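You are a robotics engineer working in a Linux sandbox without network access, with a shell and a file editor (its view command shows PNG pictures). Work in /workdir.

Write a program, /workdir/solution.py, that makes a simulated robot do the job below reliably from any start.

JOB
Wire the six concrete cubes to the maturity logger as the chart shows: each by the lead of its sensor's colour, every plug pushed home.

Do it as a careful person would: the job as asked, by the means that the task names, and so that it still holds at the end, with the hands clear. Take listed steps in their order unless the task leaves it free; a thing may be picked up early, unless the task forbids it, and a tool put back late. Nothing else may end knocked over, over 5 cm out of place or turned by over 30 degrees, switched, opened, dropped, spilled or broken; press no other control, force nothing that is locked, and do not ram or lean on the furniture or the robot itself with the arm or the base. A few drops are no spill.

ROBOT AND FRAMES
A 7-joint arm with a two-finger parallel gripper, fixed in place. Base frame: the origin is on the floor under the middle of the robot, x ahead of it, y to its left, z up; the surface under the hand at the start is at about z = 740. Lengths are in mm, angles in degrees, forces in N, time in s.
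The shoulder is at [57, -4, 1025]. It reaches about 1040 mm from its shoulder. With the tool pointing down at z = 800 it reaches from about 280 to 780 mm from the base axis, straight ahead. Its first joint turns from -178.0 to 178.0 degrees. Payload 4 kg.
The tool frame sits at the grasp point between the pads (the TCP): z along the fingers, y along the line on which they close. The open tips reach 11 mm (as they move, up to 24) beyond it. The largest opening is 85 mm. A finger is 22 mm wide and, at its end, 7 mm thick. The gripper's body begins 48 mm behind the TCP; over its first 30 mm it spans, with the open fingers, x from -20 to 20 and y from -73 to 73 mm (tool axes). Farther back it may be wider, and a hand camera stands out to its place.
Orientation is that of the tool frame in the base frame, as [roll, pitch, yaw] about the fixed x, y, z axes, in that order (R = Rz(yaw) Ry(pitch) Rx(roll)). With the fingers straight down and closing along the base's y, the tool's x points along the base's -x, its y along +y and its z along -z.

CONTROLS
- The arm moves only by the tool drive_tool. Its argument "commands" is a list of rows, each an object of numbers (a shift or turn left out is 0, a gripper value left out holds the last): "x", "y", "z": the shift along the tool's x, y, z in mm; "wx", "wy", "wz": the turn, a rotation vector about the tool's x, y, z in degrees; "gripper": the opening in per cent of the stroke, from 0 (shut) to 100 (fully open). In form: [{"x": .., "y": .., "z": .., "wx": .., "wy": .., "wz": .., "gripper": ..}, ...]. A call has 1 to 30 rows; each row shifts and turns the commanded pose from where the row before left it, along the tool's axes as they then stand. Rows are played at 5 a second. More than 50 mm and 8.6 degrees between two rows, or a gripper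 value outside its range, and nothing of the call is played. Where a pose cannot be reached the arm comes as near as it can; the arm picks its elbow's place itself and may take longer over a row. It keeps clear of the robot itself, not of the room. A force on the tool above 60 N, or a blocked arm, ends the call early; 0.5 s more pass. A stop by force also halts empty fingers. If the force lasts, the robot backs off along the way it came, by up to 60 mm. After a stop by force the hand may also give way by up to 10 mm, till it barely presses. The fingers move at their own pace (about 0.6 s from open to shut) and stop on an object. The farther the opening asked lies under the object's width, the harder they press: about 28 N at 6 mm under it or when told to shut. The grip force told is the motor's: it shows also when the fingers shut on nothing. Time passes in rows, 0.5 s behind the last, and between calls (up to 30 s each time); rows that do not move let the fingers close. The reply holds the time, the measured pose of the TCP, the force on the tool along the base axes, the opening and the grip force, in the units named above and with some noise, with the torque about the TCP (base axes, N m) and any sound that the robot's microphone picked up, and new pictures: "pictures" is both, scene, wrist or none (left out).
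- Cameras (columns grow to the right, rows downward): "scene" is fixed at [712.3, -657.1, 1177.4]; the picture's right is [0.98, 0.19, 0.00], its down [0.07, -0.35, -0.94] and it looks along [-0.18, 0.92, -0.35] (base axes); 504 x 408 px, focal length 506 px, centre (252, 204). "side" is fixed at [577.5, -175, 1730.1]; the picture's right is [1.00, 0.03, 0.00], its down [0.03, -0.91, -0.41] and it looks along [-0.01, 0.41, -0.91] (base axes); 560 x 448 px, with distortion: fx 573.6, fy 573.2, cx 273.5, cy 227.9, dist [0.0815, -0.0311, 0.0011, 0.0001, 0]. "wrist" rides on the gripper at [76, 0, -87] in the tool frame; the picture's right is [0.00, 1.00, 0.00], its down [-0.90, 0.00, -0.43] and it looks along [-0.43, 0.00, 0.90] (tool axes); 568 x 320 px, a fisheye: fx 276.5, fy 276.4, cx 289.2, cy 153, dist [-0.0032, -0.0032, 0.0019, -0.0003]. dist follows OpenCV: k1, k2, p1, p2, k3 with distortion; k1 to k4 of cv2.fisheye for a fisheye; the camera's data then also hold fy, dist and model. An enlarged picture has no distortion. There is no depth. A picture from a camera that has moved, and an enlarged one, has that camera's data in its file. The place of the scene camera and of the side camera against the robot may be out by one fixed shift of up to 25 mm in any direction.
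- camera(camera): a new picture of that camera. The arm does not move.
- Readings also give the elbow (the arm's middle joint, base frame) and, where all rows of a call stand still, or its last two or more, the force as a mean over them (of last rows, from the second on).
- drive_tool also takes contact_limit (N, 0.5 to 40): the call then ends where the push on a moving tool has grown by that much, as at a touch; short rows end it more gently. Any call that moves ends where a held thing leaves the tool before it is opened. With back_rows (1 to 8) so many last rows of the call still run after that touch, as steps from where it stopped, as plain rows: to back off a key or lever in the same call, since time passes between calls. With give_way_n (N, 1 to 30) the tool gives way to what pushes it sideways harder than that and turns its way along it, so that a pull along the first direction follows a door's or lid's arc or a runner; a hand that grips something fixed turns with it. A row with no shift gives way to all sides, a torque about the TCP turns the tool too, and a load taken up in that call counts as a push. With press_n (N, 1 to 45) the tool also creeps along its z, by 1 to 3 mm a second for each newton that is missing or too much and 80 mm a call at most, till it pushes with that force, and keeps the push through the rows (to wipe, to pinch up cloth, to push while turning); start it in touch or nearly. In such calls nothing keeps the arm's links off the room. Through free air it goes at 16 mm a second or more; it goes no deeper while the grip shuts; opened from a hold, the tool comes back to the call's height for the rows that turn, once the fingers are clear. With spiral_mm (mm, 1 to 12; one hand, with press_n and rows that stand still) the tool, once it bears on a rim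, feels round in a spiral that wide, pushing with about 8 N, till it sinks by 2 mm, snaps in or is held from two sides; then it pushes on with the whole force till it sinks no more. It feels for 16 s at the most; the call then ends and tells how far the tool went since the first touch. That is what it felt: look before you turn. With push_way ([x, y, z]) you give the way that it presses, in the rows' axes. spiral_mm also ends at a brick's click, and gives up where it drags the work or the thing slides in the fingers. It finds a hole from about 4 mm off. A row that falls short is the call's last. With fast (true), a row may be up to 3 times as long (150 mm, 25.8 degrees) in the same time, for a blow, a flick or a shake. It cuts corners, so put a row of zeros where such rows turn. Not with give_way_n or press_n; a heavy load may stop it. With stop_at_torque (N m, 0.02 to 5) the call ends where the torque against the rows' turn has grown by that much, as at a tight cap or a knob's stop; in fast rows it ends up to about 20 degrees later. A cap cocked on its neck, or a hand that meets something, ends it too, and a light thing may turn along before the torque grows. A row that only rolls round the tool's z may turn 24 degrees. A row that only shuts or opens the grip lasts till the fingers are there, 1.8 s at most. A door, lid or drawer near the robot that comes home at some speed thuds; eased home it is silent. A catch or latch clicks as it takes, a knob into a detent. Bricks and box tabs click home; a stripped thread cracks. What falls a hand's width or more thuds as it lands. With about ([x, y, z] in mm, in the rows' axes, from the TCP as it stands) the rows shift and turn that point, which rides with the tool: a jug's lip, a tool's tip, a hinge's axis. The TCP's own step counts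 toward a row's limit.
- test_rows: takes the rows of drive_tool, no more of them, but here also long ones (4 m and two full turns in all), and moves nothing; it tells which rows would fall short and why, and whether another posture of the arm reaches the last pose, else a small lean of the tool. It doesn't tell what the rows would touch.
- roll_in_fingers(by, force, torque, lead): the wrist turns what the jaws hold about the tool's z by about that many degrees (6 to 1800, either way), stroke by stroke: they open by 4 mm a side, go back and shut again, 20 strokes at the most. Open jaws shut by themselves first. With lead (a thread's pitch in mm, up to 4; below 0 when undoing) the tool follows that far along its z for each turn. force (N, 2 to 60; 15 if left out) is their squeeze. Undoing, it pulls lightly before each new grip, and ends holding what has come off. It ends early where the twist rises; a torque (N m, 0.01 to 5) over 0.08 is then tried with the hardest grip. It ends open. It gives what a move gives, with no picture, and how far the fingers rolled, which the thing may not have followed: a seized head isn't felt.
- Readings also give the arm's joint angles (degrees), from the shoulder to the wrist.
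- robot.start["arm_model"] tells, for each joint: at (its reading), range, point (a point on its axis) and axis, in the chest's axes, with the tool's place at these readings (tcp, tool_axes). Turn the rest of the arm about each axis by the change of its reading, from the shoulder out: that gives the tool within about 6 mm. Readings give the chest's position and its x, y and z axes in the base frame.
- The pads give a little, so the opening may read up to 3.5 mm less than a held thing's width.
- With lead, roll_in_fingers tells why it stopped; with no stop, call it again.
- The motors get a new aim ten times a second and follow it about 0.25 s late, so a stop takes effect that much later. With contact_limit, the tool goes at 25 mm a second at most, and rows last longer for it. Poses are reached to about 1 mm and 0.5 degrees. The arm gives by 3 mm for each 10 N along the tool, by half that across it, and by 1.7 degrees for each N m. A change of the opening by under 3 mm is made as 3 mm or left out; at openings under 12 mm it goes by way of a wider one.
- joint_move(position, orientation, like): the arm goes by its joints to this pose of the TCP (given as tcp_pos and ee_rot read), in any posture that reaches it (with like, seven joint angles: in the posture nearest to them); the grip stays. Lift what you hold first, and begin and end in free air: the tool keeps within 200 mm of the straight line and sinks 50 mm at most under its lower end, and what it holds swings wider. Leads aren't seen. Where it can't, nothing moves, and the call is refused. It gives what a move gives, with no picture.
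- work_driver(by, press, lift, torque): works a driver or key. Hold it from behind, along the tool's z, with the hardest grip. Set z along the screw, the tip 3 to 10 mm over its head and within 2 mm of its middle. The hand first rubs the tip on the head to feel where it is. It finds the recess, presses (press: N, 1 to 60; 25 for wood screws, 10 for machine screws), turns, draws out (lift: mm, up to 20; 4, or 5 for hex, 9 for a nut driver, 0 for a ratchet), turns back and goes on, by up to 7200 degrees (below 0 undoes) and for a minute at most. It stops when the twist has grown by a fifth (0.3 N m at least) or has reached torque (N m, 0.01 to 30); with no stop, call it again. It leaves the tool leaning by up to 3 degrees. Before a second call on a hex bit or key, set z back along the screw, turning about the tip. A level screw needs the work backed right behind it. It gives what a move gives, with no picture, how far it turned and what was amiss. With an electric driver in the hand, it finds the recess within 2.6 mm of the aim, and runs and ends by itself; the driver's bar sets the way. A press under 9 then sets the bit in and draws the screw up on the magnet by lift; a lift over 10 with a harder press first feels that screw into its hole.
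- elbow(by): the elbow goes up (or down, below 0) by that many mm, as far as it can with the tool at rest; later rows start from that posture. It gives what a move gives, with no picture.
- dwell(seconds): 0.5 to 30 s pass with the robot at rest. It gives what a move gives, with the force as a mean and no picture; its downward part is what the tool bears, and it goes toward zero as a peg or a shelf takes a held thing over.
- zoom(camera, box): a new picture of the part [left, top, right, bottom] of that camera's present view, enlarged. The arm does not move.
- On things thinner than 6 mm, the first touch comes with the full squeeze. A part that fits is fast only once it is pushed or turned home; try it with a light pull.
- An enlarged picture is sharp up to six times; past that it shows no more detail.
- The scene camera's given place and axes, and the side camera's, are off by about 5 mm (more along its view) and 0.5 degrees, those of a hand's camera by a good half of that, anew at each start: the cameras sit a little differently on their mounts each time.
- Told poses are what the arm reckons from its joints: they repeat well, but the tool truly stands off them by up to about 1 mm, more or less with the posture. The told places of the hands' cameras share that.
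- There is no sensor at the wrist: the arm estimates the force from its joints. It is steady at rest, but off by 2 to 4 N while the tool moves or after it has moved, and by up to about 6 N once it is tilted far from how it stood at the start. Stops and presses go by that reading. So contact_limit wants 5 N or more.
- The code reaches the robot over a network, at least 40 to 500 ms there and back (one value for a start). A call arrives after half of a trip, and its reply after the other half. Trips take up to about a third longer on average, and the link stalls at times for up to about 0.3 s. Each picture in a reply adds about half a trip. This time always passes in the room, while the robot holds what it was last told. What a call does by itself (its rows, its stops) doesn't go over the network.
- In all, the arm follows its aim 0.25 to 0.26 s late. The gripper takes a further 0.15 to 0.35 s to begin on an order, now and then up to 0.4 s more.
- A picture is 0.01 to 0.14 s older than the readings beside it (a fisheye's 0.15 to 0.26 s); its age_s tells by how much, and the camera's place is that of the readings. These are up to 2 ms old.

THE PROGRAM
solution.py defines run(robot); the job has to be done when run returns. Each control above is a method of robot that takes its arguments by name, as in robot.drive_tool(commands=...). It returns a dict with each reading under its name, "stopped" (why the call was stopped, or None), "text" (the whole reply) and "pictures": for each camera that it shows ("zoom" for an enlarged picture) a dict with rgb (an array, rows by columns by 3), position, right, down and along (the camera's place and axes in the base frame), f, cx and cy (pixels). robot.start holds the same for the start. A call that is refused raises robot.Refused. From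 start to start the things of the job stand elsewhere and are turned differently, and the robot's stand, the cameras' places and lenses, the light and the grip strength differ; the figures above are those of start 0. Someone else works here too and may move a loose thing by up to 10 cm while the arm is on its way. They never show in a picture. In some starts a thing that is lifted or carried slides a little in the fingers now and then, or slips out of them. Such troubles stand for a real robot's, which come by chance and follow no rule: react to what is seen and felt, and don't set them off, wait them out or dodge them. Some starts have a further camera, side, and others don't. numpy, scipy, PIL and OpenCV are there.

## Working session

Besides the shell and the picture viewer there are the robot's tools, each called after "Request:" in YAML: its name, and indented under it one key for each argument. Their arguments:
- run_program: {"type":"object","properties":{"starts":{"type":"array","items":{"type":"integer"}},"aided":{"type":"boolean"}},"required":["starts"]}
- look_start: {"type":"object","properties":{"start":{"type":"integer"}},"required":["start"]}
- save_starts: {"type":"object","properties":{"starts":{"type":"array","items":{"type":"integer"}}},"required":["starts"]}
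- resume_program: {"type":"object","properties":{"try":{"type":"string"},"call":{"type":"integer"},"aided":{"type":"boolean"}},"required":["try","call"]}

Start 0 reads:
t: 0.0
tcp_pos: [458.3, 35.0, 1035.2]
ee_rot: [180.0, 0.0, -179.9]
wrist_force: [0.0, 0.0, 0.0]
wrist_torque: [0.0, 0.0, 0.0]
gripper_width: 85.2
gripper_force: 0.1
joint angles: [-38.8, 25.1, -64.0, 91.5, 23.0, 77.9, 152.0]
elbow: [190.0, -116.0, 1408.1]
chest position: [-0.0, -0.1, 1024.8]
chest axes: [[1.0, 0.0004, 0.0], [-0.0004, 1.0, 0.0], [0.0, 0.0, 1.0]]
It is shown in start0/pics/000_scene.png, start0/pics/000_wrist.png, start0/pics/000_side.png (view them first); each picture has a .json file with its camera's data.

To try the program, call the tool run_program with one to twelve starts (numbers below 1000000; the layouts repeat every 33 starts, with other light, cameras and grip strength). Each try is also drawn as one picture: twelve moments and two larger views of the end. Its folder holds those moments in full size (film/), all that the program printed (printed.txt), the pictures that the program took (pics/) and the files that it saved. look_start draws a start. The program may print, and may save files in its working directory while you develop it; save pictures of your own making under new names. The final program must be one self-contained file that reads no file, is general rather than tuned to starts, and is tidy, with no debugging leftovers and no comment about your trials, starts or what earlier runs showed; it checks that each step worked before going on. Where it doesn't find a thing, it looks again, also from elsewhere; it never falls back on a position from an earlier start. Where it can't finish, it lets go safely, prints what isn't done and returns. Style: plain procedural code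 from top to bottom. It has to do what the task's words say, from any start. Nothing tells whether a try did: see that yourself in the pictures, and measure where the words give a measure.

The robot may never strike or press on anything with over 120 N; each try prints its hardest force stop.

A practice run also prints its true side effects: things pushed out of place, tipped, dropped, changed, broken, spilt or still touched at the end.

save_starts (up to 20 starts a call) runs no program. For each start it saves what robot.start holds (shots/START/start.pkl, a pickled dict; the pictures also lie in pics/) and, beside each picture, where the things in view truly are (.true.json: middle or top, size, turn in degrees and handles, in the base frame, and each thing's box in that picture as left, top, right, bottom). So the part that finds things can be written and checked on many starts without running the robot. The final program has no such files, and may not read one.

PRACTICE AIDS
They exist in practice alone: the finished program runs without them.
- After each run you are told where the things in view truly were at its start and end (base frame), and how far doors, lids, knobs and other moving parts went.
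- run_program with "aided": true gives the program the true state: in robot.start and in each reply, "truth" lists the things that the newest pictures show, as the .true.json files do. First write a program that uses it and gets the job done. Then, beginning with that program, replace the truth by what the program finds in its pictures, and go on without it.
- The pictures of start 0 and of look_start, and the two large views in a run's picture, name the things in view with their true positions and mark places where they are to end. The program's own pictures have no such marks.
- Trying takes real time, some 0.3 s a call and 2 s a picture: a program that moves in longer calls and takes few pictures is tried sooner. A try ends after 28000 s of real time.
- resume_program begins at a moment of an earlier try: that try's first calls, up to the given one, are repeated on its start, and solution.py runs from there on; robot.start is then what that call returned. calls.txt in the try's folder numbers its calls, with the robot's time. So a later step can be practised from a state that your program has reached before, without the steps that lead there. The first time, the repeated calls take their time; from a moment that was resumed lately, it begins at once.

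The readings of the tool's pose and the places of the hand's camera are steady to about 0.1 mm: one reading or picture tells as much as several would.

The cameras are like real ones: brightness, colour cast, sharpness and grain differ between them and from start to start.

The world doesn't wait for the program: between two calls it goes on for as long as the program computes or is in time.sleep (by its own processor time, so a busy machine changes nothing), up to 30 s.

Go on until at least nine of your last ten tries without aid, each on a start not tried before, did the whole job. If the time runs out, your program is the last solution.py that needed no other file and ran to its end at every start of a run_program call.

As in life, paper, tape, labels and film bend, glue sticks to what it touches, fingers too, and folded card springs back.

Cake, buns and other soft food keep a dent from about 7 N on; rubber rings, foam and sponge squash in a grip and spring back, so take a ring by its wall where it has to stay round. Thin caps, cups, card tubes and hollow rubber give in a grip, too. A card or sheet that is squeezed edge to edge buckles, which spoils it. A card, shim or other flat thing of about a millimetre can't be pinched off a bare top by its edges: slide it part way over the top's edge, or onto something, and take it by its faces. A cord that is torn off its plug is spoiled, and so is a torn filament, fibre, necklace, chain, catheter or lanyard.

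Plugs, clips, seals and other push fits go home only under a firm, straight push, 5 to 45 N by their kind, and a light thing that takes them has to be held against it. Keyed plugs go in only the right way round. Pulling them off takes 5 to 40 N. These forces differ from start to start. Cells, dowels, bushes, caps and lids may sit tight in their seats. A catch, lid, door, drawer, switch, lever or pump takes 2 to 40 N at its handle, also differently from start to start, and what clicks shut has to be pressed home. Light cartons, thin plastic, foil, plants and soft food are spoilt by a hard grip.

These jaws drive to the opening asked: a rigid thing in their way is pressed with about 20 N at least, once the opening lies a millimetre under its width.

```bash
cd /workdir; ls -laR . | head -50; for f in start0/pics/*.json; do echo $f; cat $f; echo; done; nproc; free -g; python3 -V
```

```text
.:
total 16
drwxr-xr-x  4 agent agent 4096 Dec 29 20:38 .
drwxr-xr-x 22 root  root  4096 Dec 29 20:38 ..
drwxr-xr-x  2 agent agent 4096 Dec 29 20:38 pics
drwxr-xr-x  3 agent agent 4096 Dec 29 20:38 start0

./pics:
total 8
drwxr-xr-x 2 agent agent 4096 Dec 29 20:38 .
drwxr-xr-x 4 agent agent 4096 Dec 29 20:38 ..

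./start0:
total 12
drwxr-xr-x 3 agent agent 4096 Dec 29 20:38 .
drwxr-xr-x 4 agent agent 4096 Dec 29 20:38 ..
drwxr-xr-x 2 agent agent 4096 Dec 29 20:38 pics

./start0/pics:
total 1072
drwxr-xr-x 2 agent agent   4096 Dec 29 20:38 .
drwxr-xr-x 3 agent agent   4096 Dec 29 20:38 ..
-rw-r--r-- 1 agent agent    195 Jan  1  1970 000_scene.json
-rw-r--r-- 1 agent agent 366753 Jan  1  1970 000_scene.png
-rw-r--r-- 1 agent agent    273 Jan  1  1970 000_side.json
-rw-r--r-- 1 agent agent 432406 Jan  1  1970 000_side.png
-rw-r--r-- 1 agent agent    270 Jan  1  1970 000_wrist.json
-rw-r--r-- 1 agent agent 272914 Jan  1  1970 000_wrist.png
start0/pics/000_scene.json
{"position": [712.3, -657.1, 1177.4], "right": [0.9809, 0.1947, 0.0], "down": [0.0685, -0.3454, -0.936], "along": [-0.1822, 0.9181, -0.3521], "f": 505.9, "cx": 252.0, "cy": 204.0, "age_s": 0.106}
start0/pics/000_side.json
{"position": [577.5, -175.0, 1730.1], "right": [0.9994, 0.0338, 0.0], "down": [0.0308, -0.9094, -0.4148], "along": [-0.014, 0.4146, -0.9099], "f": 573.6, "cx": 273.5, "cy": 227.9, "fy": 573.2, "dist": [0.0815, -0.0311, 0.0011, 0.0001, 0], "model": "radial", "age_s": 0.117}
start0/pics/000_wrist.json
{"position": [381.6, 34.7, 1120.4], "right": [-0.0014, 1.0, -0.0011], "down": [0.903, 0.0017, 0.4296], "along": [0.4296, -0.0004, -0.903], "f": 276.5, "cx": 289.2, "cy": 153.0, "fy": 276.4, "dist": [-0.0032, -0.0032, 0.0019, -0.0003], "model": "fisheye", "age_s": 0.212}
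2
               total        used        free      shared  buff/cache   available
Mem:               3           0           3           0           0           3
Swap:              0           0           0
Python 3.13.15
```

View /workdir/start0/pics/000_scene.png

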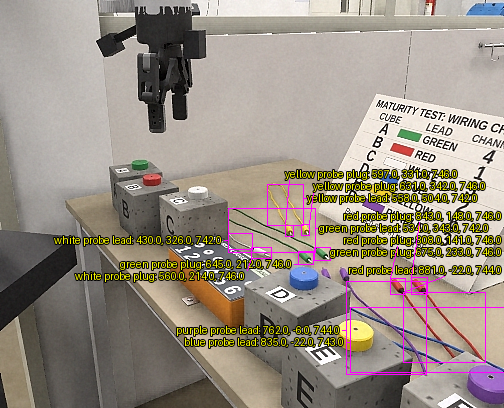

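View /workdir/start0/pics/000_wrist.png

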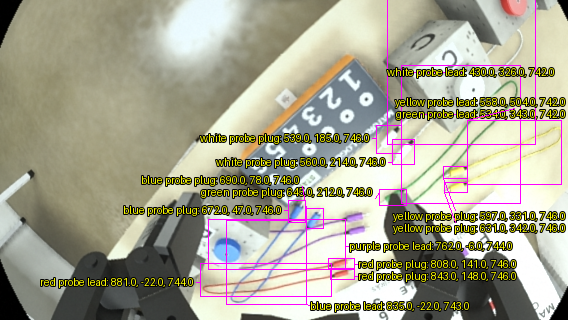

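View /workdir/start0/pics/000_side.png

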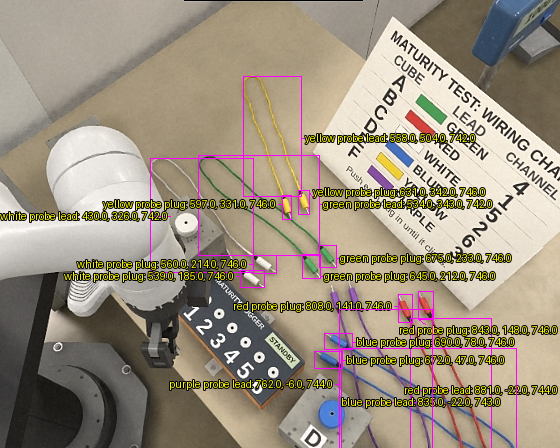

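Request:
save_starts:
  starts: [0,1,2,3,4,5,6,7,8,9,10,11,12,13,14,15,16,17,18,19]

```text
shots/0: start.pkl, pics/000_scene.true.json, pics/000_wrist.true.json, pics/000_side.true.json
shots/1: start.pkl, pics/000_scene.true.json, pics/000_wrist.true.json, pics/000_side.true.json
shots/2: start.pkl, pics/000_scene.true.json, pics/000_wrist.true.json, pics/000_side.true.json
shots/3: start.pkl, pics/000_scene.true.json, pics/000_wrist.true.json, pics/000_side.true.json
shots/4: start.pkl, pics/000_scene.true.json, pics/000_wrist.true.json, pics/000_side.true.json
shots/5: start.pkl, pics/000_scene.true.json, pics/000_wrist.true.json, pics/000_side.true.json
shots/6: start.pkl, pics/000_scene.true.json, pics/000_wrist.true.json, pics/000_side.true.json
shots/7: start.pkl, pics/000_scene.true.json, pics/000_wrist.true.json, pics/000_side.true.json
shots/8: start.pkl, pics/000_scene.true.json, pics/000_wrist.true.json, pics/000_side.true.json
shots/9: start.pkl, pics/000_scene.true.json, pics/000_wrist.true.json, pics/000_side.true.json
shots/10: start.pkl, pics/000_scene.true.json, pics/000_wrist.true.json, pics/000_side.true.json
shots/11: start.pkl, pics/000_scene.true.json, pics/000_wrist.true.json, pics/000_side.true.json
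shots/12: start.pkl, pics/000_scene.true.json, pics/000_wrist.true.json, pics/000_side.true.json
shots/13: start.pkl, pics/000_scene.true.json, pics/000_wrist.true.json, pics/000_side.true.json
shots/14: start.pkl, pics/000_scene.true.json, pics/000_wrist.true.json, pics/000_side.true.json
shots/15: start.pkl, pics/000_scene.true.json, pics/000_wrist.true.json, pics/000_side.true.json
shots/16: start.pkl, pics/000_scene.true.json, pics/000_wrist.true.json, pics/000_side.true.json
shots/17: start.pkl, pics/000_scene.true.json, pics/000_wrist.true.json, pics/000_side.true.json
shots/18: start.pkl, pics/000_scene.true.json, pics/000_wrist.true.json, pics/000_side.true.json
shots/19: start.pkl, pics/000_scene.true.json, pics/000_wrist.true.json, pics/000_side.true.json
```

```bash
cd /workdir; ls -R shots/0; for f in shots/0/pics/*.true.json; do echo $f; cat $f; echo; done; python3 -c "
import pickle
s=pickle.load(open('shots/0/start.pkl','rb'))
for k,v in s.items():
    if k=='pictures':
        for c,p in v.items(): print(c,{a:(b.shape if a=='rgb' else b) for a,b in p.items()})
    else: print(k,v)
"; pip list 2>/dev/null
```

```text
shots/0:
pics
start.pkl

shots/0/pics:
000_scene.json
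000_scene.png
000_scene.true.json
000_side.json
000_side.png
000_side.true.json
000_wrist.json
000_wrist.png
000_wrist.true.json
shots/0/pics/000_scene.true.json
{"time_s": 0.0, "things": [{"name": "green probe lead", "centre": [534.0, 343.0, 742.0], "corners": [[661.0, 252.0, 746.0], [440.0, 442.0, 742.0], [422.0, 424.0, 742.0], [631.0, 231.0, 746.0]], "top_z": 746.0, "box": [228, 208, 315, 252]}, {"name": "green probe plug", "centre": [645.0, 212.0, 746.0], "size": [12.0, 12.0, 52.0], "yaw": -145.0, "tilt": 90, "foot_top_z": [739.0, 753.0], "box": [298, 251, 313, 264]}, {"name": "green probe plug", "centre": [675.0, 233.0, 746.0], "size": [12.0, 12.0, 52.0], "yaw": 36.0, "tilt": 90, "foot_top_z": [739.0, 753.0], "box": [314, 247, 330, 260]}, {"name": "red probe lead", "centre": [881.0, -22.0, 744.0], "corners": [[852.0, 126.0, 746.0], [816.0, 118.0, 746.0], [905.0, -160.0, 747.0], [930.0, -155.0, 743.0]], "top_z": 748.0, "box": [403, 292, 485, 362]}, {"name": "red probe plug", "centre": [808.0, 141.0, 746.0], "size": [12.0, 12.0, 52.0], "yaw": -159.0, "tilt": 90, "foot_top_z": [738.0, 754.0], "box": [390, 278, 405, 294]}, {"name": "red probe plug", "centre": [843.0, 148.0, 746.0], "size": [12.0, 12.0, 52.0], "yaw": -158.0, "tilt": 90, "foot_top_z": [738.0, 754.0], "box": [411, 277, 427, 294]}, {"name": "white probe lead", "centre": [430.0, 326.0, 742.0], "corners": [[349.0, 435.0, 742.0], [327.0, 416.0, 742.0], [519.0, 199.0, 746.0], [540.0, 228.0, 746.0]], "top_z": 746.0, "box": [228, 233, 252, 249]}, {"name": "white probe plug", "centre": [539.0, 185.0, 746.0], "size": [12.0, 12.0, 52.0], "yaw": -126.0, "tilt": 90, "foot_top_z": [740.0, 753.0]}, {"name": "white probe plug", "centre": [560.0, 214.0, 746.0], "size": [12.0, 12.0, 52.0], "yaw": 54.0, "tilt": 90, "foot_top_z":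 [739.0, 753.0], "box": [251, 247, 271, 258]}, {"name": "blue probe lead", "centre": [835.0, -22.0, 743.0], "corners": [[961.0, -76.0, 743.0], [711.0, 67.0, 746.0], [693.0, 36.0, 746.0], [947.0, -101.0, 747.0]], "top_z": 747.0, "box": [350, 307, 504, 372]}, {"name": "blue probe plug", "centre": [672.0, 47.0, 746.0], "size": [12.0, 12.0, 52.0], "yaw": -118.0, "tilt": 90, "foot_top_z": [738.0, 754.0]}, {"name": "blue probe plug", "centre": [690.0, 78.0, 746.0], "size": [12.0, 12.0, 52.0], "yaw": -119.0, "tilt": 90, "foot_top_z": [738.0, 754.0]}, {"name": "yellow probe lead", "centre": [558.0, 504.0, 742.0], "corners": [[525.0, 643.0, 742.0], [501.0, 632.0, 742.0], [590.0, 354.0, 746.0], [623.0, 365.0, 746.0]], "top_z": 746.0, "box": [267, 184, 303, 225]}, {"name": "yellow probe plug", "centre": [597.0, 331.0, 746.0], "size": [12.0, 12.0, 52.0], "yaw": 19.0, "tilt": 90, "foot_top_z": [740.0, 753.0], "box": [285, 225, 293, 236]}, {"name": "yellow probe plug", "centre": [631.0, 342.0, 746.0], "size": [12.0, 12.0, 52.0], "yaw": 19.0, "tilt": 90, "foot_top_z": [740.0, 753.0], "box": [301, 224, 309, 235]}, {"name": "purple probe lead", "centre": [762.0, -6.0, 744.0], "corners": [[725.0, 138.0, 746.0], [694.0, 129.0, 746.0], [786.0, -129.0, 742.0], [828.0, -111.0, 742.0]], "top_z": 751.0, "box": [346, 281, 426, 374]}]}
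shots/0/pics/000_side.true.json
{"time_s": 0.0, "things": [{"name": "green probe lead", "centre": [534.0, 343.0, 742.0], "corners": [[661.0, 252.0, 746.0], [440.0, 442.0, 742.0], [422.0, 424.0, 742.0], [631.0, 231.0, 746.0]], "top_z": 746.0, "box": [198, 155, 319, 255]}, {"name": "green probe plug", "centre": [645.0, 212.0, 746.0], "size": [12.0, 12.0, 52.0], "yaw": -145.0, "tilt": 90, "foot_top_z": [739.0, 753.0], "box": [302, 254, 320, 278]}, {"name": "green probe plug", "centre": [675.0, 233.0, 746.0], "size": [12.0, 12.0, 52.0], "yaw": 36.0, "tilt": 90, "foot_top_z": [739.0, 753.0], "box": [319, 245, 336, 267]}, {"name": "red probe lead", "centre": [881.0, -22.0, 744.0], "corners": [[852.0, 126.0, 746.0], [816.0, 118.0, 746.0], [905.0, -160.0, 747.0], [930.0, -155.0, 743.0]], "top_z": 748.0, "box": [410, 318, 491, 458]}, {"name": "red probe plug", "centre": [808.0, 141.0, 746.0], "size": [12.0, 12.0, 52.0], "yaw": -159.0, "tilt": 90, "foot_top_z": [738.0, 754.0], "box": [398, 294, 412, 322]}, {"name": "red probe plug", "centre": [843.0, 148.0, 746.0], "size": [12.0, 12.0, 52.0], "yaw": -158.0, "tilt": 90, "foot_top_z": [738.0, 754.0], "box": [418, 291, 433, 319]}, {"name": "white probe lead", "centre": [430.0, 326.0, 742.0], "corners": [[349.0, 435.0, 742.0], [327.0, 416.0, 742.0], [519.0, 199.0, 746.0], [540.0, 228.0, 746.0]], "top_z": 746.0, "box": [150, 158, 253, 272]}, {"name": "white probe plug", "centre": [539.0, 185.0, 746.0], "size": [12.0, 12.0, 52.0], "yaw": -126.0, "tilt": 90, "foot_top_z": [740.0, 753.0], "box": [240, 270, 264, 287]}, {"name": "white probe plug", "centre": [560.0, 214.0, 746.0], "size": [12.0, 12.0, 52.0], "yaw": 54.0, "tilt": 90, "foot_top_z": [739.0, 753.0], "box": [253, 255, 276, 273]}, {"name": "blue probe lead", "centre": [835.0, -22.0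, 743.0], "corners": [[961.0, -76.0, 743.0], [711.0, 67.0, 746.0], [693.0, 36.0, 746.0], [947.0, -101.0, 747.0]], "top_z": 747.0, "box": [341, 348, 516, 459]}, {"name": "blue probe plug", "centre": [672.0, 47.0, 746.0], "size": [12.0, 12.0, 52.0], "yaw": -118.0, "tilt": 90, "foot_top_z": [738.0, 754.0], "box": [314, 351, 342, 368]}, {"name": "blue probe plug", "centre": [690.0, 78.0, 746.0], "size": [12.0, 12.0, 52.0], "yaw": -119.0, "tilt": 90, "foot_top_z": [738.0, 754.0], "box": [324, 333, 352, 349]}, {"name": "yellow probe lead", "centre": [558.0, 504.0, 742.0], "corners": [[525.0, 643.0, 742.0], [501.0, 632.0, 742.0], [590.0, 354.0, 746.0], [623.0, 365.0, 746.0]], "top_z": 746.0, "box": [243, 76, 301, 196]}, {"name": "yellow probe plug", "centre": [597.0, 331.0, 746.0], "size": [12.0, 12.0, 52.0], "yaw": 19.0, "tilt": 90, "foot_top_z": [740.0, 753.0], "box": [282, 195, 291, 219]}, {"name": "yellow probe plug", "centre": [631.0, 342.0, 746.0], "size": [12.0, 12.0, 52.0], "yaw": 19.0, "tilt": 90, "foot_top_z": [740.0, 753.0], "box": [298, 190, 309, 214]}, {"name": "purple probe lead", "centre": [762.0, -6.0, 744.0], "corners": [[725.0, 138.0, 746.0], [694.0, 129.0, 746.0], [786.0, -129.0, 742.0], [828.0, -111.0, 742.0]], "top_z": 751.0, "box": [339, 309, 432, 457]}]}
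shots/0/pics/000_wrist.true.json
{"time_s": 0.0, "things": [{"name": "green probe lead", "centre": [534.0, 343.0, 742.0], "corners": [[661.0, 252.0, 746.0], [440.0, 442.0, 742.0], [422.0, 424.0, 742.0], [631.0, 231.0, 746.0]], "top_z": 746.0, "box": [401, 65, 520, 203]}, {"name": "green probe plug", "centre": [645.0, 212.0, 746.0], "size": [12.0, 12.0, 52.0], "yaw": -145.0, "tilt": 90, "foot_top_z": [739.0, 753.0], "box": [379, 189, 406, 205]}, {"name": "green probe plug", "centre": [675.0, 233.0, 746.0], "size": [12.0, 12.0, 52.0], "yaw": 36.0, "tilt": 90, "foot_top_z": [739.0, 753.0]}, {"name": "red probe lead", "centre": [881.0, -22.0, 744.0], "corners": [[852.0, 126.0, 746.0], [816.0, 118.0, 746.0], [905.0, -160.0, 747.0], [930.0, -155.0, 743.0]], "top_z": 748.0, "box": [200, 263, 331, 296]}, {"name": "red probe plug", "centre": [808.0, 141.0, 746.0], "size": [12.0, 12.0, 52.0], "yaw": -159.0, "tilt": 90, "foot_top_z": [738.0, 754.0], "box": [328, 258, 354, 268]}, {"name": "red probe plug", "centre": [843.0, 148.0, 746.0], "size": [12.0, 12.0, 52.0], "yaw": -158.0, "tilt": 90, "foot_top_z": [738.0, 754.0], "box": [330, 269, 354, 279]}, {"name": "white probe lead", "centre": [430.0, 326.0, 742.0], "corners": [[349.0, 435.0, 742.0], [327.0, 416.0, 742.0], [519.0, 199.0, 746.0], [540.0, 228.0, 746.0]], "top_z": 746.0, "box": [387, -1, 535, 144]}, {"name": "white probe plug", "centre": [539.0, 185.0, 746.0], "size": [12.0, 12.0, 52.0], "yaw": -126.0, "tilt": 90, "foot_top_z": [740.0, 753.0], "box": [376, 125, 401, 153]}, {"name": "white probe plug", "centre": [560.0, 214.0, 746.0], "size": [12.0, 12.0, 52.0], "yaw": 54.0, "tilt": 90, "foot_top_z": [739.0, 753.0], "box": [392, 139, 414, 164]}, {"name": "blue probe lead", "centre": [835.0, -22.0, 743.0], "corners": [[961.0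, -76.0, 743.0], [711.0, 67.0, 746.0], [693.0, 36.0, 746.0], [947.0, -101.0, 747.0]], "top_z": 747.0, "box": [226, 220, 306, 304]}, {"name": "blue probe plug", "centre": [672.0, 47.0, 746.0], "size": [12.0, 12.0, 52.0], "yaw": -118.0, "tilt": 90, "foot_top_z": [738.0, 754.0], "box": [288, 200, 305, 222]}, {"name": "blue probe plug", "centre": [690.0, 78.0, 746.0], "size": [12.0, 12.0, 52.0], "yaw": -119.0, "tilt": 90, "foot_top_z": [738.0, 754.0], "box": [306, 208, 323, 228]}, {"name": "yellow probe lead", "centre": [558.0, 504.0, 742.0], "corners": [[525.0, 643.0, 742.0], [501.0, 632.0, 742.0], [590.0, 354.0, 746.0], [623.0, 365.0, 746.0]], "top_z": 746.0, "box": [467, 120, 561, 184]}, {"name": "yellow probe plug", "centre": [597.0, 331.0, 746.0], "size": [12.0, 12.0, 52.0], "yaw": 19.0, "tilt": 90, "foot_top_z": [740.0, 753.0], "box": [443, 166, 467, 178]}, {"name": "yellow probe plug", "centre": [631.0, 342.0, 746.0], "size": [12.0, 12.0, 52.0], "yaw": 19.0, "tilt": 90, "foot_top_z": [740.0, 753.0], "box": [444, 182, 467, 192]}, {"name": "purple probe lead", "centre": [762.0, -6.0, 744.0], "corners": [[725.0, 138.0, 746.0], [694.0, 129.0, 746.0], [786.0, -129.0, 742.0], [828.0, -111.0, 742.0]], "top_z": 751.0, "box": [208, 219, 345, 269]}]}
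stopped None
text t: 0.0
tcp_pos: [458.3, 35.0, 1035.2]
ee_rot: [180.0, 0.0, -179.9]
wrist_force: [0.0, 0.0, 0.0]
wrist_torque: [0.0, 0.0, 0.0]
gripper_width: 85.2
gripper_force: 0.1
joint angles: [-38.8, 25.1, -64.0, 91.5, 23.0, 77.9, 152.0]
elbow: [190.0, -116.0, 1408.1]
chest position: [-0.0, -0.1, 1024.8]
chest axes: [[1.0, 0.0004, 0.0], [-0.0004, 1.0, 0.0], [0.0, 0.0, 1.0]]
t 0.0
tcp_pos [458.3, 35.0, 1035.2]
ee_rot [180.0, 0.0, -179.9]
wrist_force [0.0, 0.0, 0.0]
wrist_torque [0.0, 0.0, 0.0]
gripper_width 85.2
gripper_force 0.1
joint angles [-38.8, 25.1, -64.0, 91.5, 23.0, 77.9, 152.0]
elbow [190.0, -116.0, 1408.1]
chest position [-0.0, -0.1, 1024.8]
chest axes [[1.0, 0.0004, 0.0], [-0.0004, 1.0, 0.0], [0.0, 0.0, 1.0]]
scene {'position': array([ 712.3, -657.1, 1177.4]), 'right': array([0.9809, 0.1947, 0.    ]), 'down': array([ 0.0685, -0.3454, -0.936 ]), 'along': array([-0.1822,  0.9181, -0.3521]), 'f': 505.9, 'cx': 252.0, 'cy': 204.0, 'age_s': 0.106, 'rgb': (408, 504, 3)}
wrist {'position': array([ 381.6,   34.7, 1120.4]), 'right': array([-0.0014,  1.    , -0.0011]), 'down': array([0.903 , 0.0017, 0.4296]), 'along': array([ 4.296e-01, -4.000e-04, -9.030e-01]), 'f': 276.5, 'cx': 289.2, 'cy': 153.0, 'fy': 276.4, 'dist': array([-0.0032, -0.0032,  0.0019, -0.0003]), 'model': 'fisheye', 'age_s': 0.212, 'rgb': (320, 568, 3)}
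side {'position': array([ 577.5, -175. , 1730.1]), 'right': array([0.9994, 0.0338, 0.    ]), 'down': array([ 0.0308, -0.9094, -0.4148]), 'along': array([-0.014 ,  0.4146, -0.9099]), 'f': 573.6, 'cx': 273.5, 'cy': 227.9, 'fy': 573.2, 'dist': array([ 0.0815, -0.0311,  0.0011,  0.0001,  0.    ]), 'model': 'radial', 'age_s': 0.117, 'rgb': (448, 560, 3)}
arm_model {'at': [-38.77, 25.14, -64.04, 91.51, 22.95, 77.87, 152.03], 'range': [[-175.0, 175.0], [-126.0, 126.0], [-175.0, 175.0], [2.0, 145.0], [-175.0, 175.0], [-117.0, 117.0], [-175.0, 175.0]], 'point': [[60.0, 0.0, -128.4], [56.6, -4.2, 0.0], [122.3, -65.1, 190.4], [189.7, -115.7, 383.3], [367.3, -14.4, 342.0], [458.6, 34.4, 319.8], [458.5, 34.7, 152.3]], 'axis': [[0.0, 0.0, 1.0], [0.6262, 0.7797, 0.0], [-0.3313, 0.2661, -0.9052], [-0.3605, 0.8509, 0.382], [-0.8629, -0.4598, 0.2098], [-0.4701, 0.8826, 0.0008], [0.0002, -0.0008, 1.0]], 'slides': [False, False, False, False, False, False, False], 'tcp': [458.5, 34.8, 10.3], 'tool_axes': [[-1.0, -0.0011, 0.0002], [-0.0011, 1.0, 0.0008], [-0.0002, 0.0008, -1.0]]}
```

```bash
cd /workdir; mkdir -p dev; cat > dev/mont.py <<'E'
import sys,cv2,numpy as np
def mont(files,out,cols,scale=1):
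    ims=[cv2.imread(f) if isinstance(f,str) else f for f in files]
    h=max(i.shape[0] for i in ims);w=max(i.shape[1] for i in ims)
    rows=(len(ims)+cols-1)//cols
    M=np.zeros((rows*h,cols*w,3),np.uint8)
    for k,i in enumerate(ims):
        M[k//cols*h:k//cols*h+i.shape[0],k%cols*w:k%cols*w+i.shape[1]]=i
    if scale!=1: M=cv2.resize(M,None,fx=scale,fy=scale,interpolation=cv2.INTER_CUBIC if scale>1 else cv2.INTER_AREA)
    cv2.imwrite(out,M)
if __name__=='__main__':
    mont(sys.argv[4:],sys.argv[1],int(sys.argv[2]),float(sys.argv[3]))
E
python3 dev/mont.py dev/a.png 3 1 shots/{0,1,2,3,4,5,6,7,8}/pics/000_side.png
python3 dev/mont.py dev/b.png 3 1 shots/{0,1,2,3,4,5,6,7,8}/pics/000_scene.png
python3 dev/mont.py dev/c.png 3 1 shots/{0,1,2,3,4,5,6,7,8,9,10,11}/pics/000_wrist.png
python3 -c "import cv2,scipy,numpy,PIL;print(cv2.__version__,scipy.__version__,numpy.__version__,PIL.__version__)"; python3 -c "import matplotlib"; python3 -c "import torch"; python3 -c "import sklearn"; which gcc g++ cc; fc-list | head; find / -name "*.ttf" 2>/dev/null | head
```

```text
4.12.0 1.16.1 2.3.5 12.3.0
  File "<string>", line 1, in <module>
    import matplotlib
ModuleNotFoundError: No module named 'matplotlib'
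Traceback (most recent call last):
  File "<string>", line 1, in <module>
    import torch
ModuleNotFoundError: No module named 'torch'
Traceback (most recent call last):
  File "<string>", line 1, in <module>
    import sklearn
ModuleNotFoundError: No module named 'sklearn'
which: no gcc in (/usr/local/sbin:/usr/local/bin:/usr/sbin:/usr/bin:/sbin:/bin)
which: no g++ in (/usr/local/sbin:/usr/local/bin:/usr/sbin:/usr/bin:/sbin:/bin)
which: no cc in (/usr/local/sbin:/usr/local/bin:/usr/sbin:/usr/bin:/sbin:/bin)
bash: fc-list: command not found
```

View /workdir/dev/a.png

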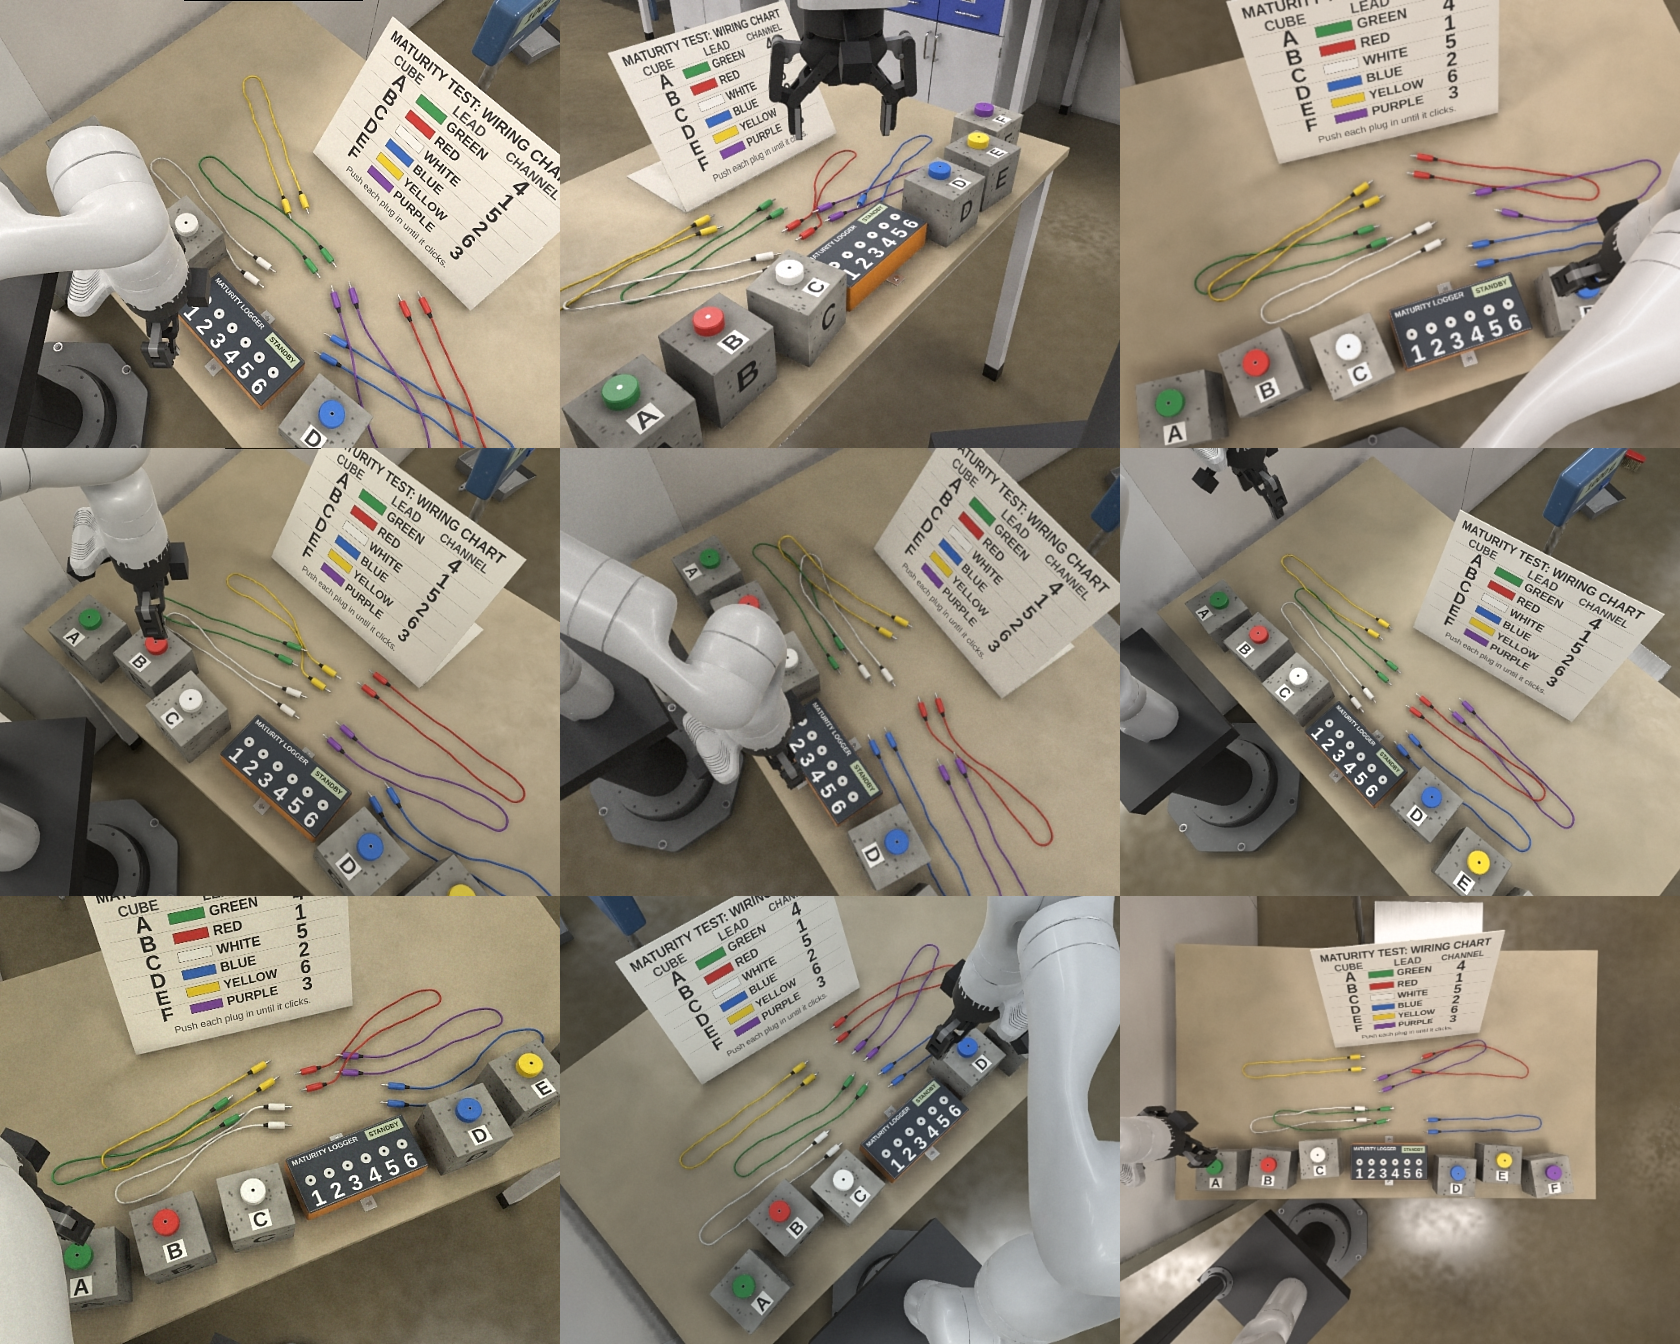

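View /workdir/dev/b.png

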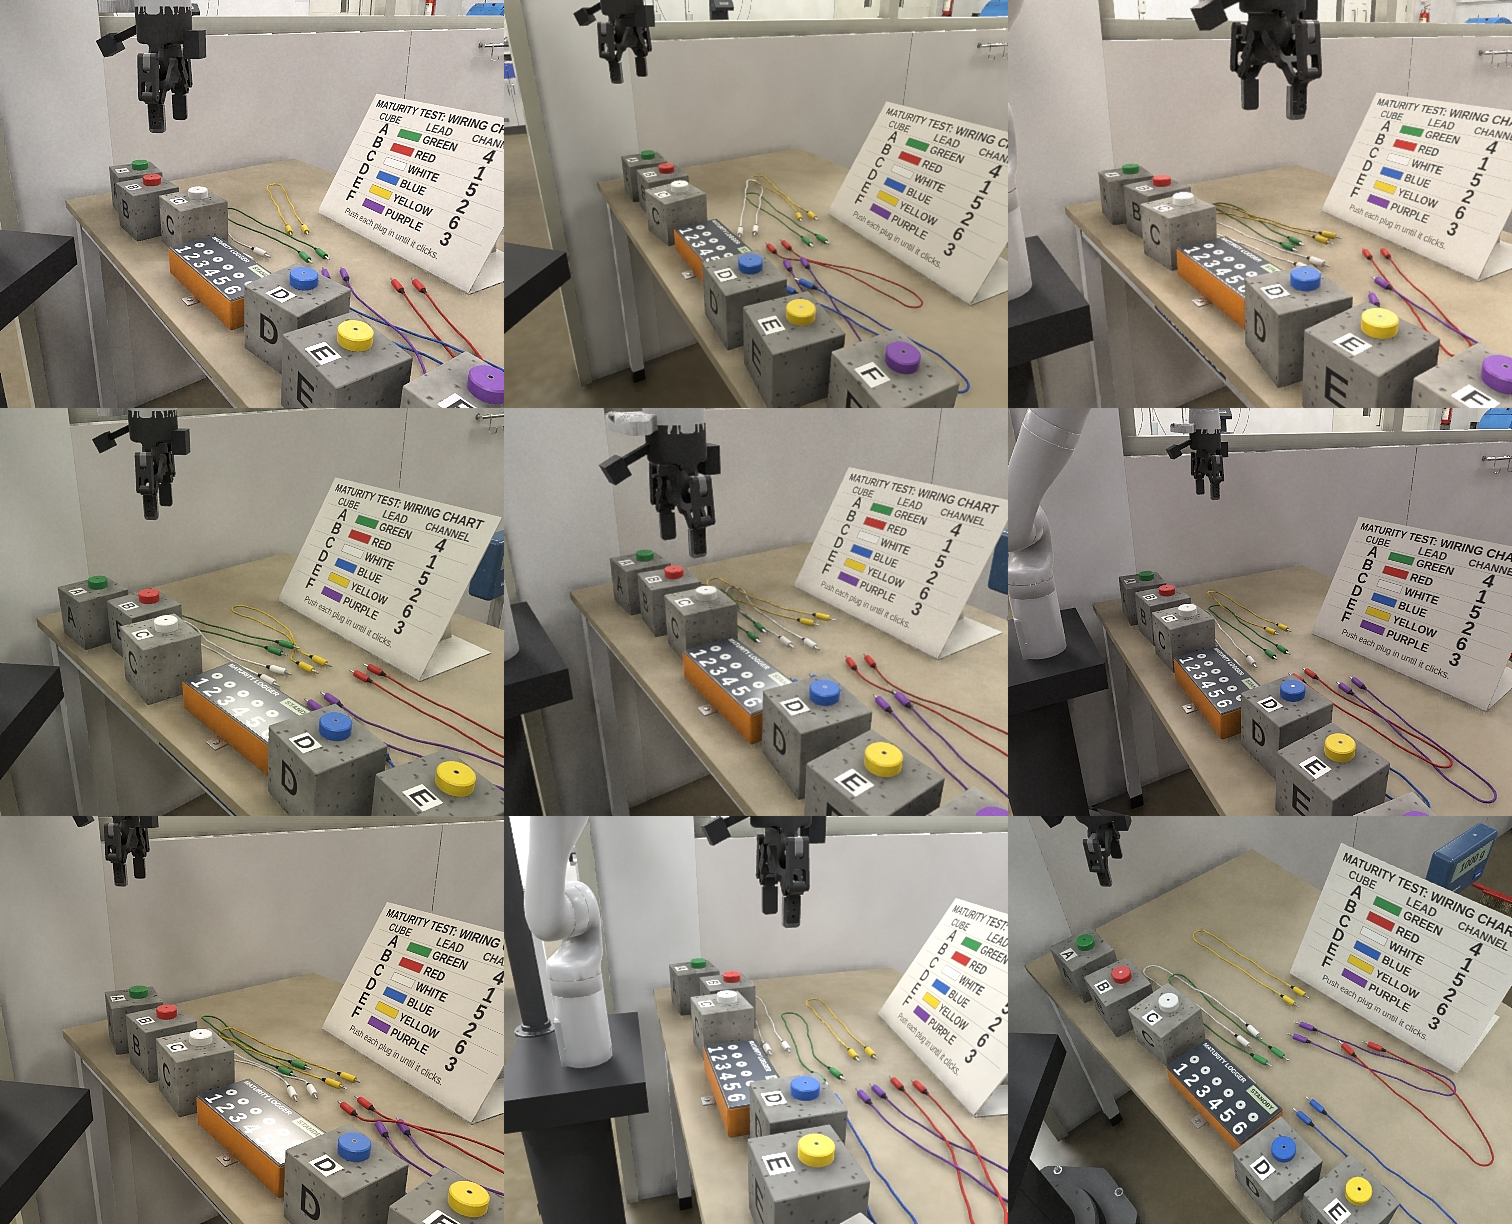

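View /workdir/dev/c.png

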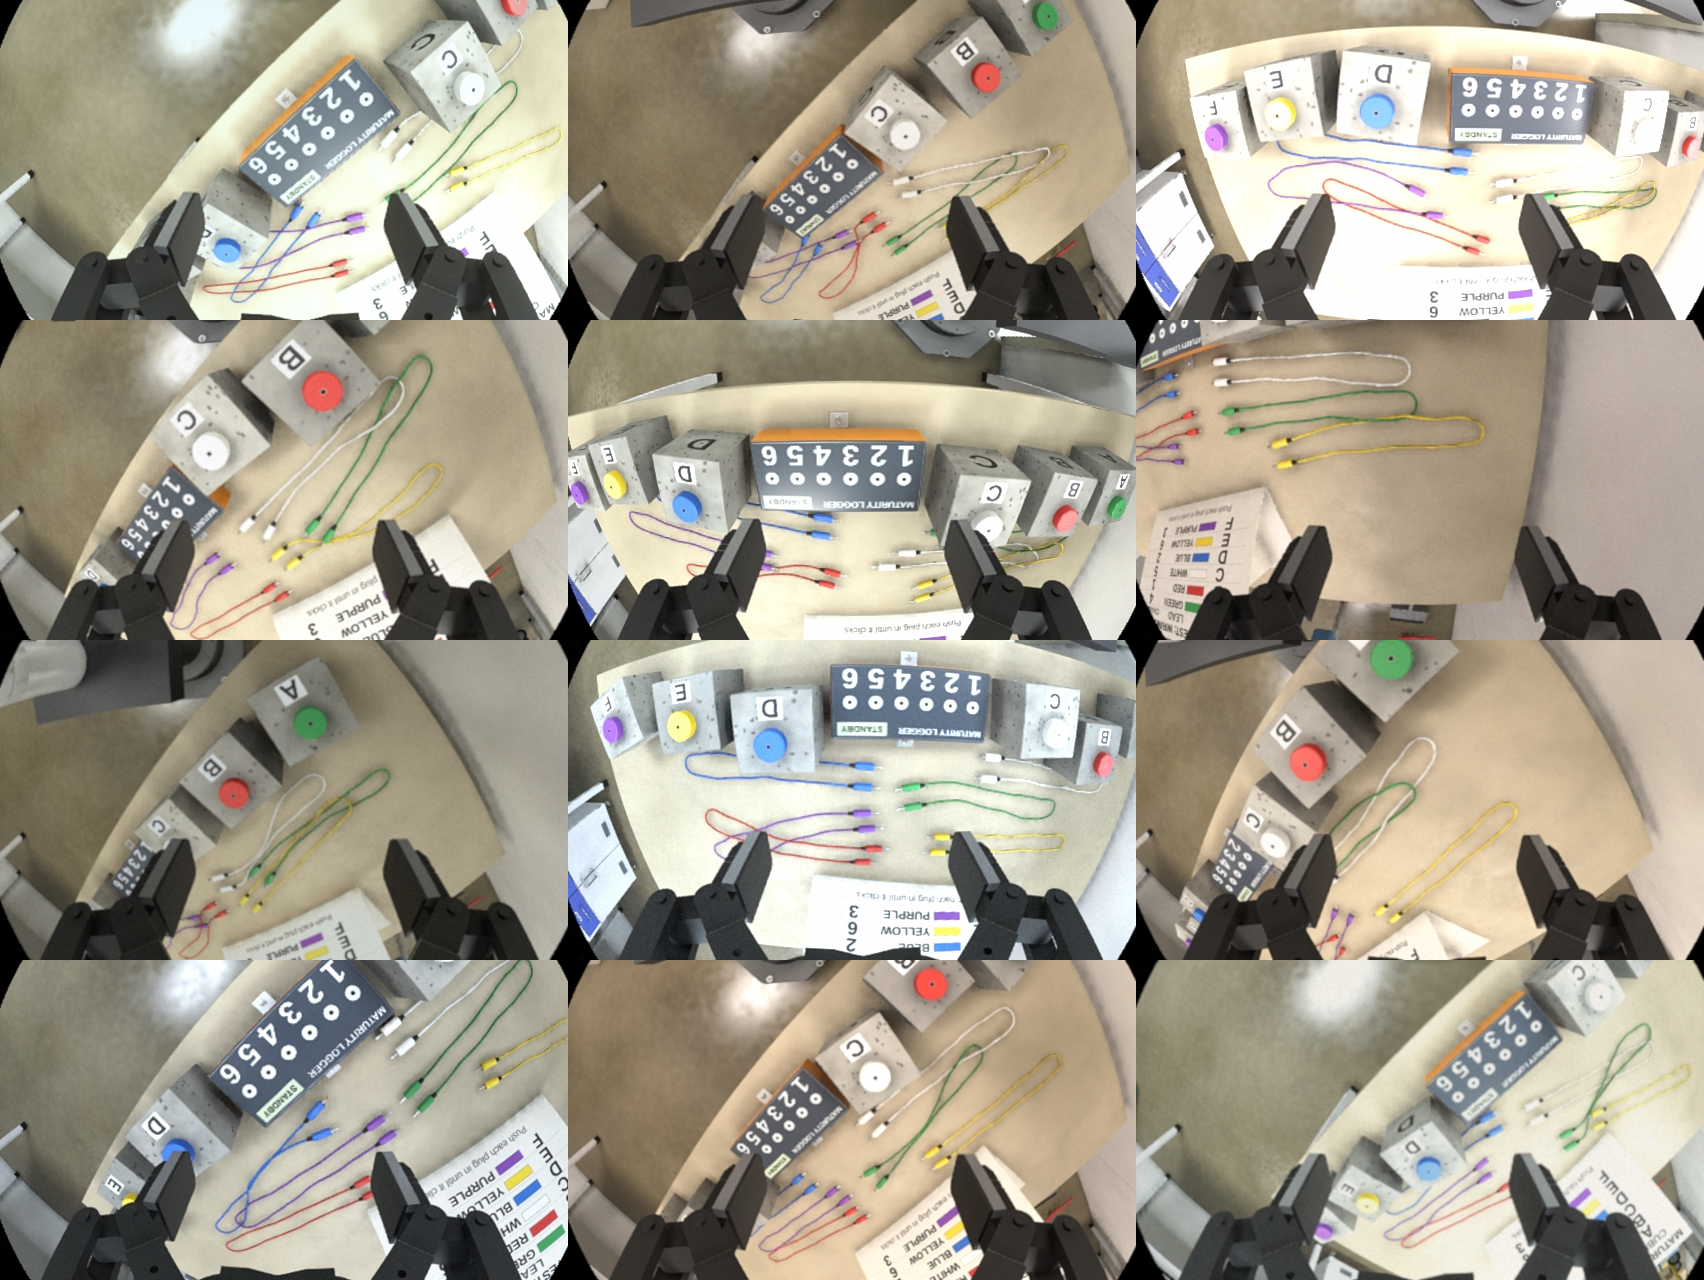

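Request:
save_starts:
  starts: [20,21,22,23,24,25,26,27,28,29,30,31,32,33,34,35,66,67,100,1000]

```text
shots/20: start.pkl, pics/000_scene.true.json, pics/000_wrist.true.json, pics/000_side.true.json
shots/21: start.pkl, pics/000_scene.true.json, pics/000_wrist.true.json, pics/000_side.true.json
shots/22: start.pkl, pics/000_scene.true.json, pics/000_wrist.true.json, pics/000_side.true.json
shots/23: start.pkl, pics/000_scene.true.json, pics/000_wrist.true.json, pics/000_side.true.json
shots/24: start.pkl, pics/000_scene.true.json, pics/000_wrist.true.json, pics/000_side.true.json
shots/25: start.pkl, pics/000_scene.true.json, pics/000_wrist.true.json, pics/000_side.true.json
shots/26: start.pkl, pics/000_scene.true.json, pics/000_wrist.true.json, pics/000_side.true.json
shots/27: start.pkl, pics/000_scene.true.json, pics/000_wrist.true.json, pics/000_side.true.json
shots/28: start.pkl, pics/000_scene.true.json, pics/000_wrist.true.json, pics/000_side.true.json
shots/29: start.pkl, pics/000_scene.true.json, pics/000_wrist.true.json, pics/000_side.true.json
shots/30: start.pkl, pics/000_scene.true.json, pics/000_wrist.true.json, pics/000_side.true.json
shots/31: start.pkl, pics/000_scene.true.json, pics/000_wrist.true.json, pics/000_side.true.json
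shots/32: start.pkl, pics/000_scene.true.json, pics/000_wrist.true.json, pics/000_side.true.json
shots/33: start.pkl, pics/000_scene.true.json, pics/000_wrist.true.json, pics/000_side.true.json
shots/34: start.pkl, pics/000_scene.true.json, pics/000_wrist.true.json, pics/000_side.true.json
shots/35: start.pkl, pics/000_scene.true.json, pics/000_wrist.true.json, pics/000_side.true.json
shots/66: start.pkl, pics/000_scene.true.json, pics/000_wrist.true.json, pics/000_side.true.json
shots/67: start.pkl, pics/000_scene.true.json, pics/000_wrist.true.json, pics/000_side.true.json
shots/100: start.pkl, pics/000_scene.true.json, pics/000_wrist.true.json, pics/000_side.true.json
shots/1000: start.pkl, pics/000_scene.true.json, pics/000_wrist.true.json, pics/000_side.true.json
```

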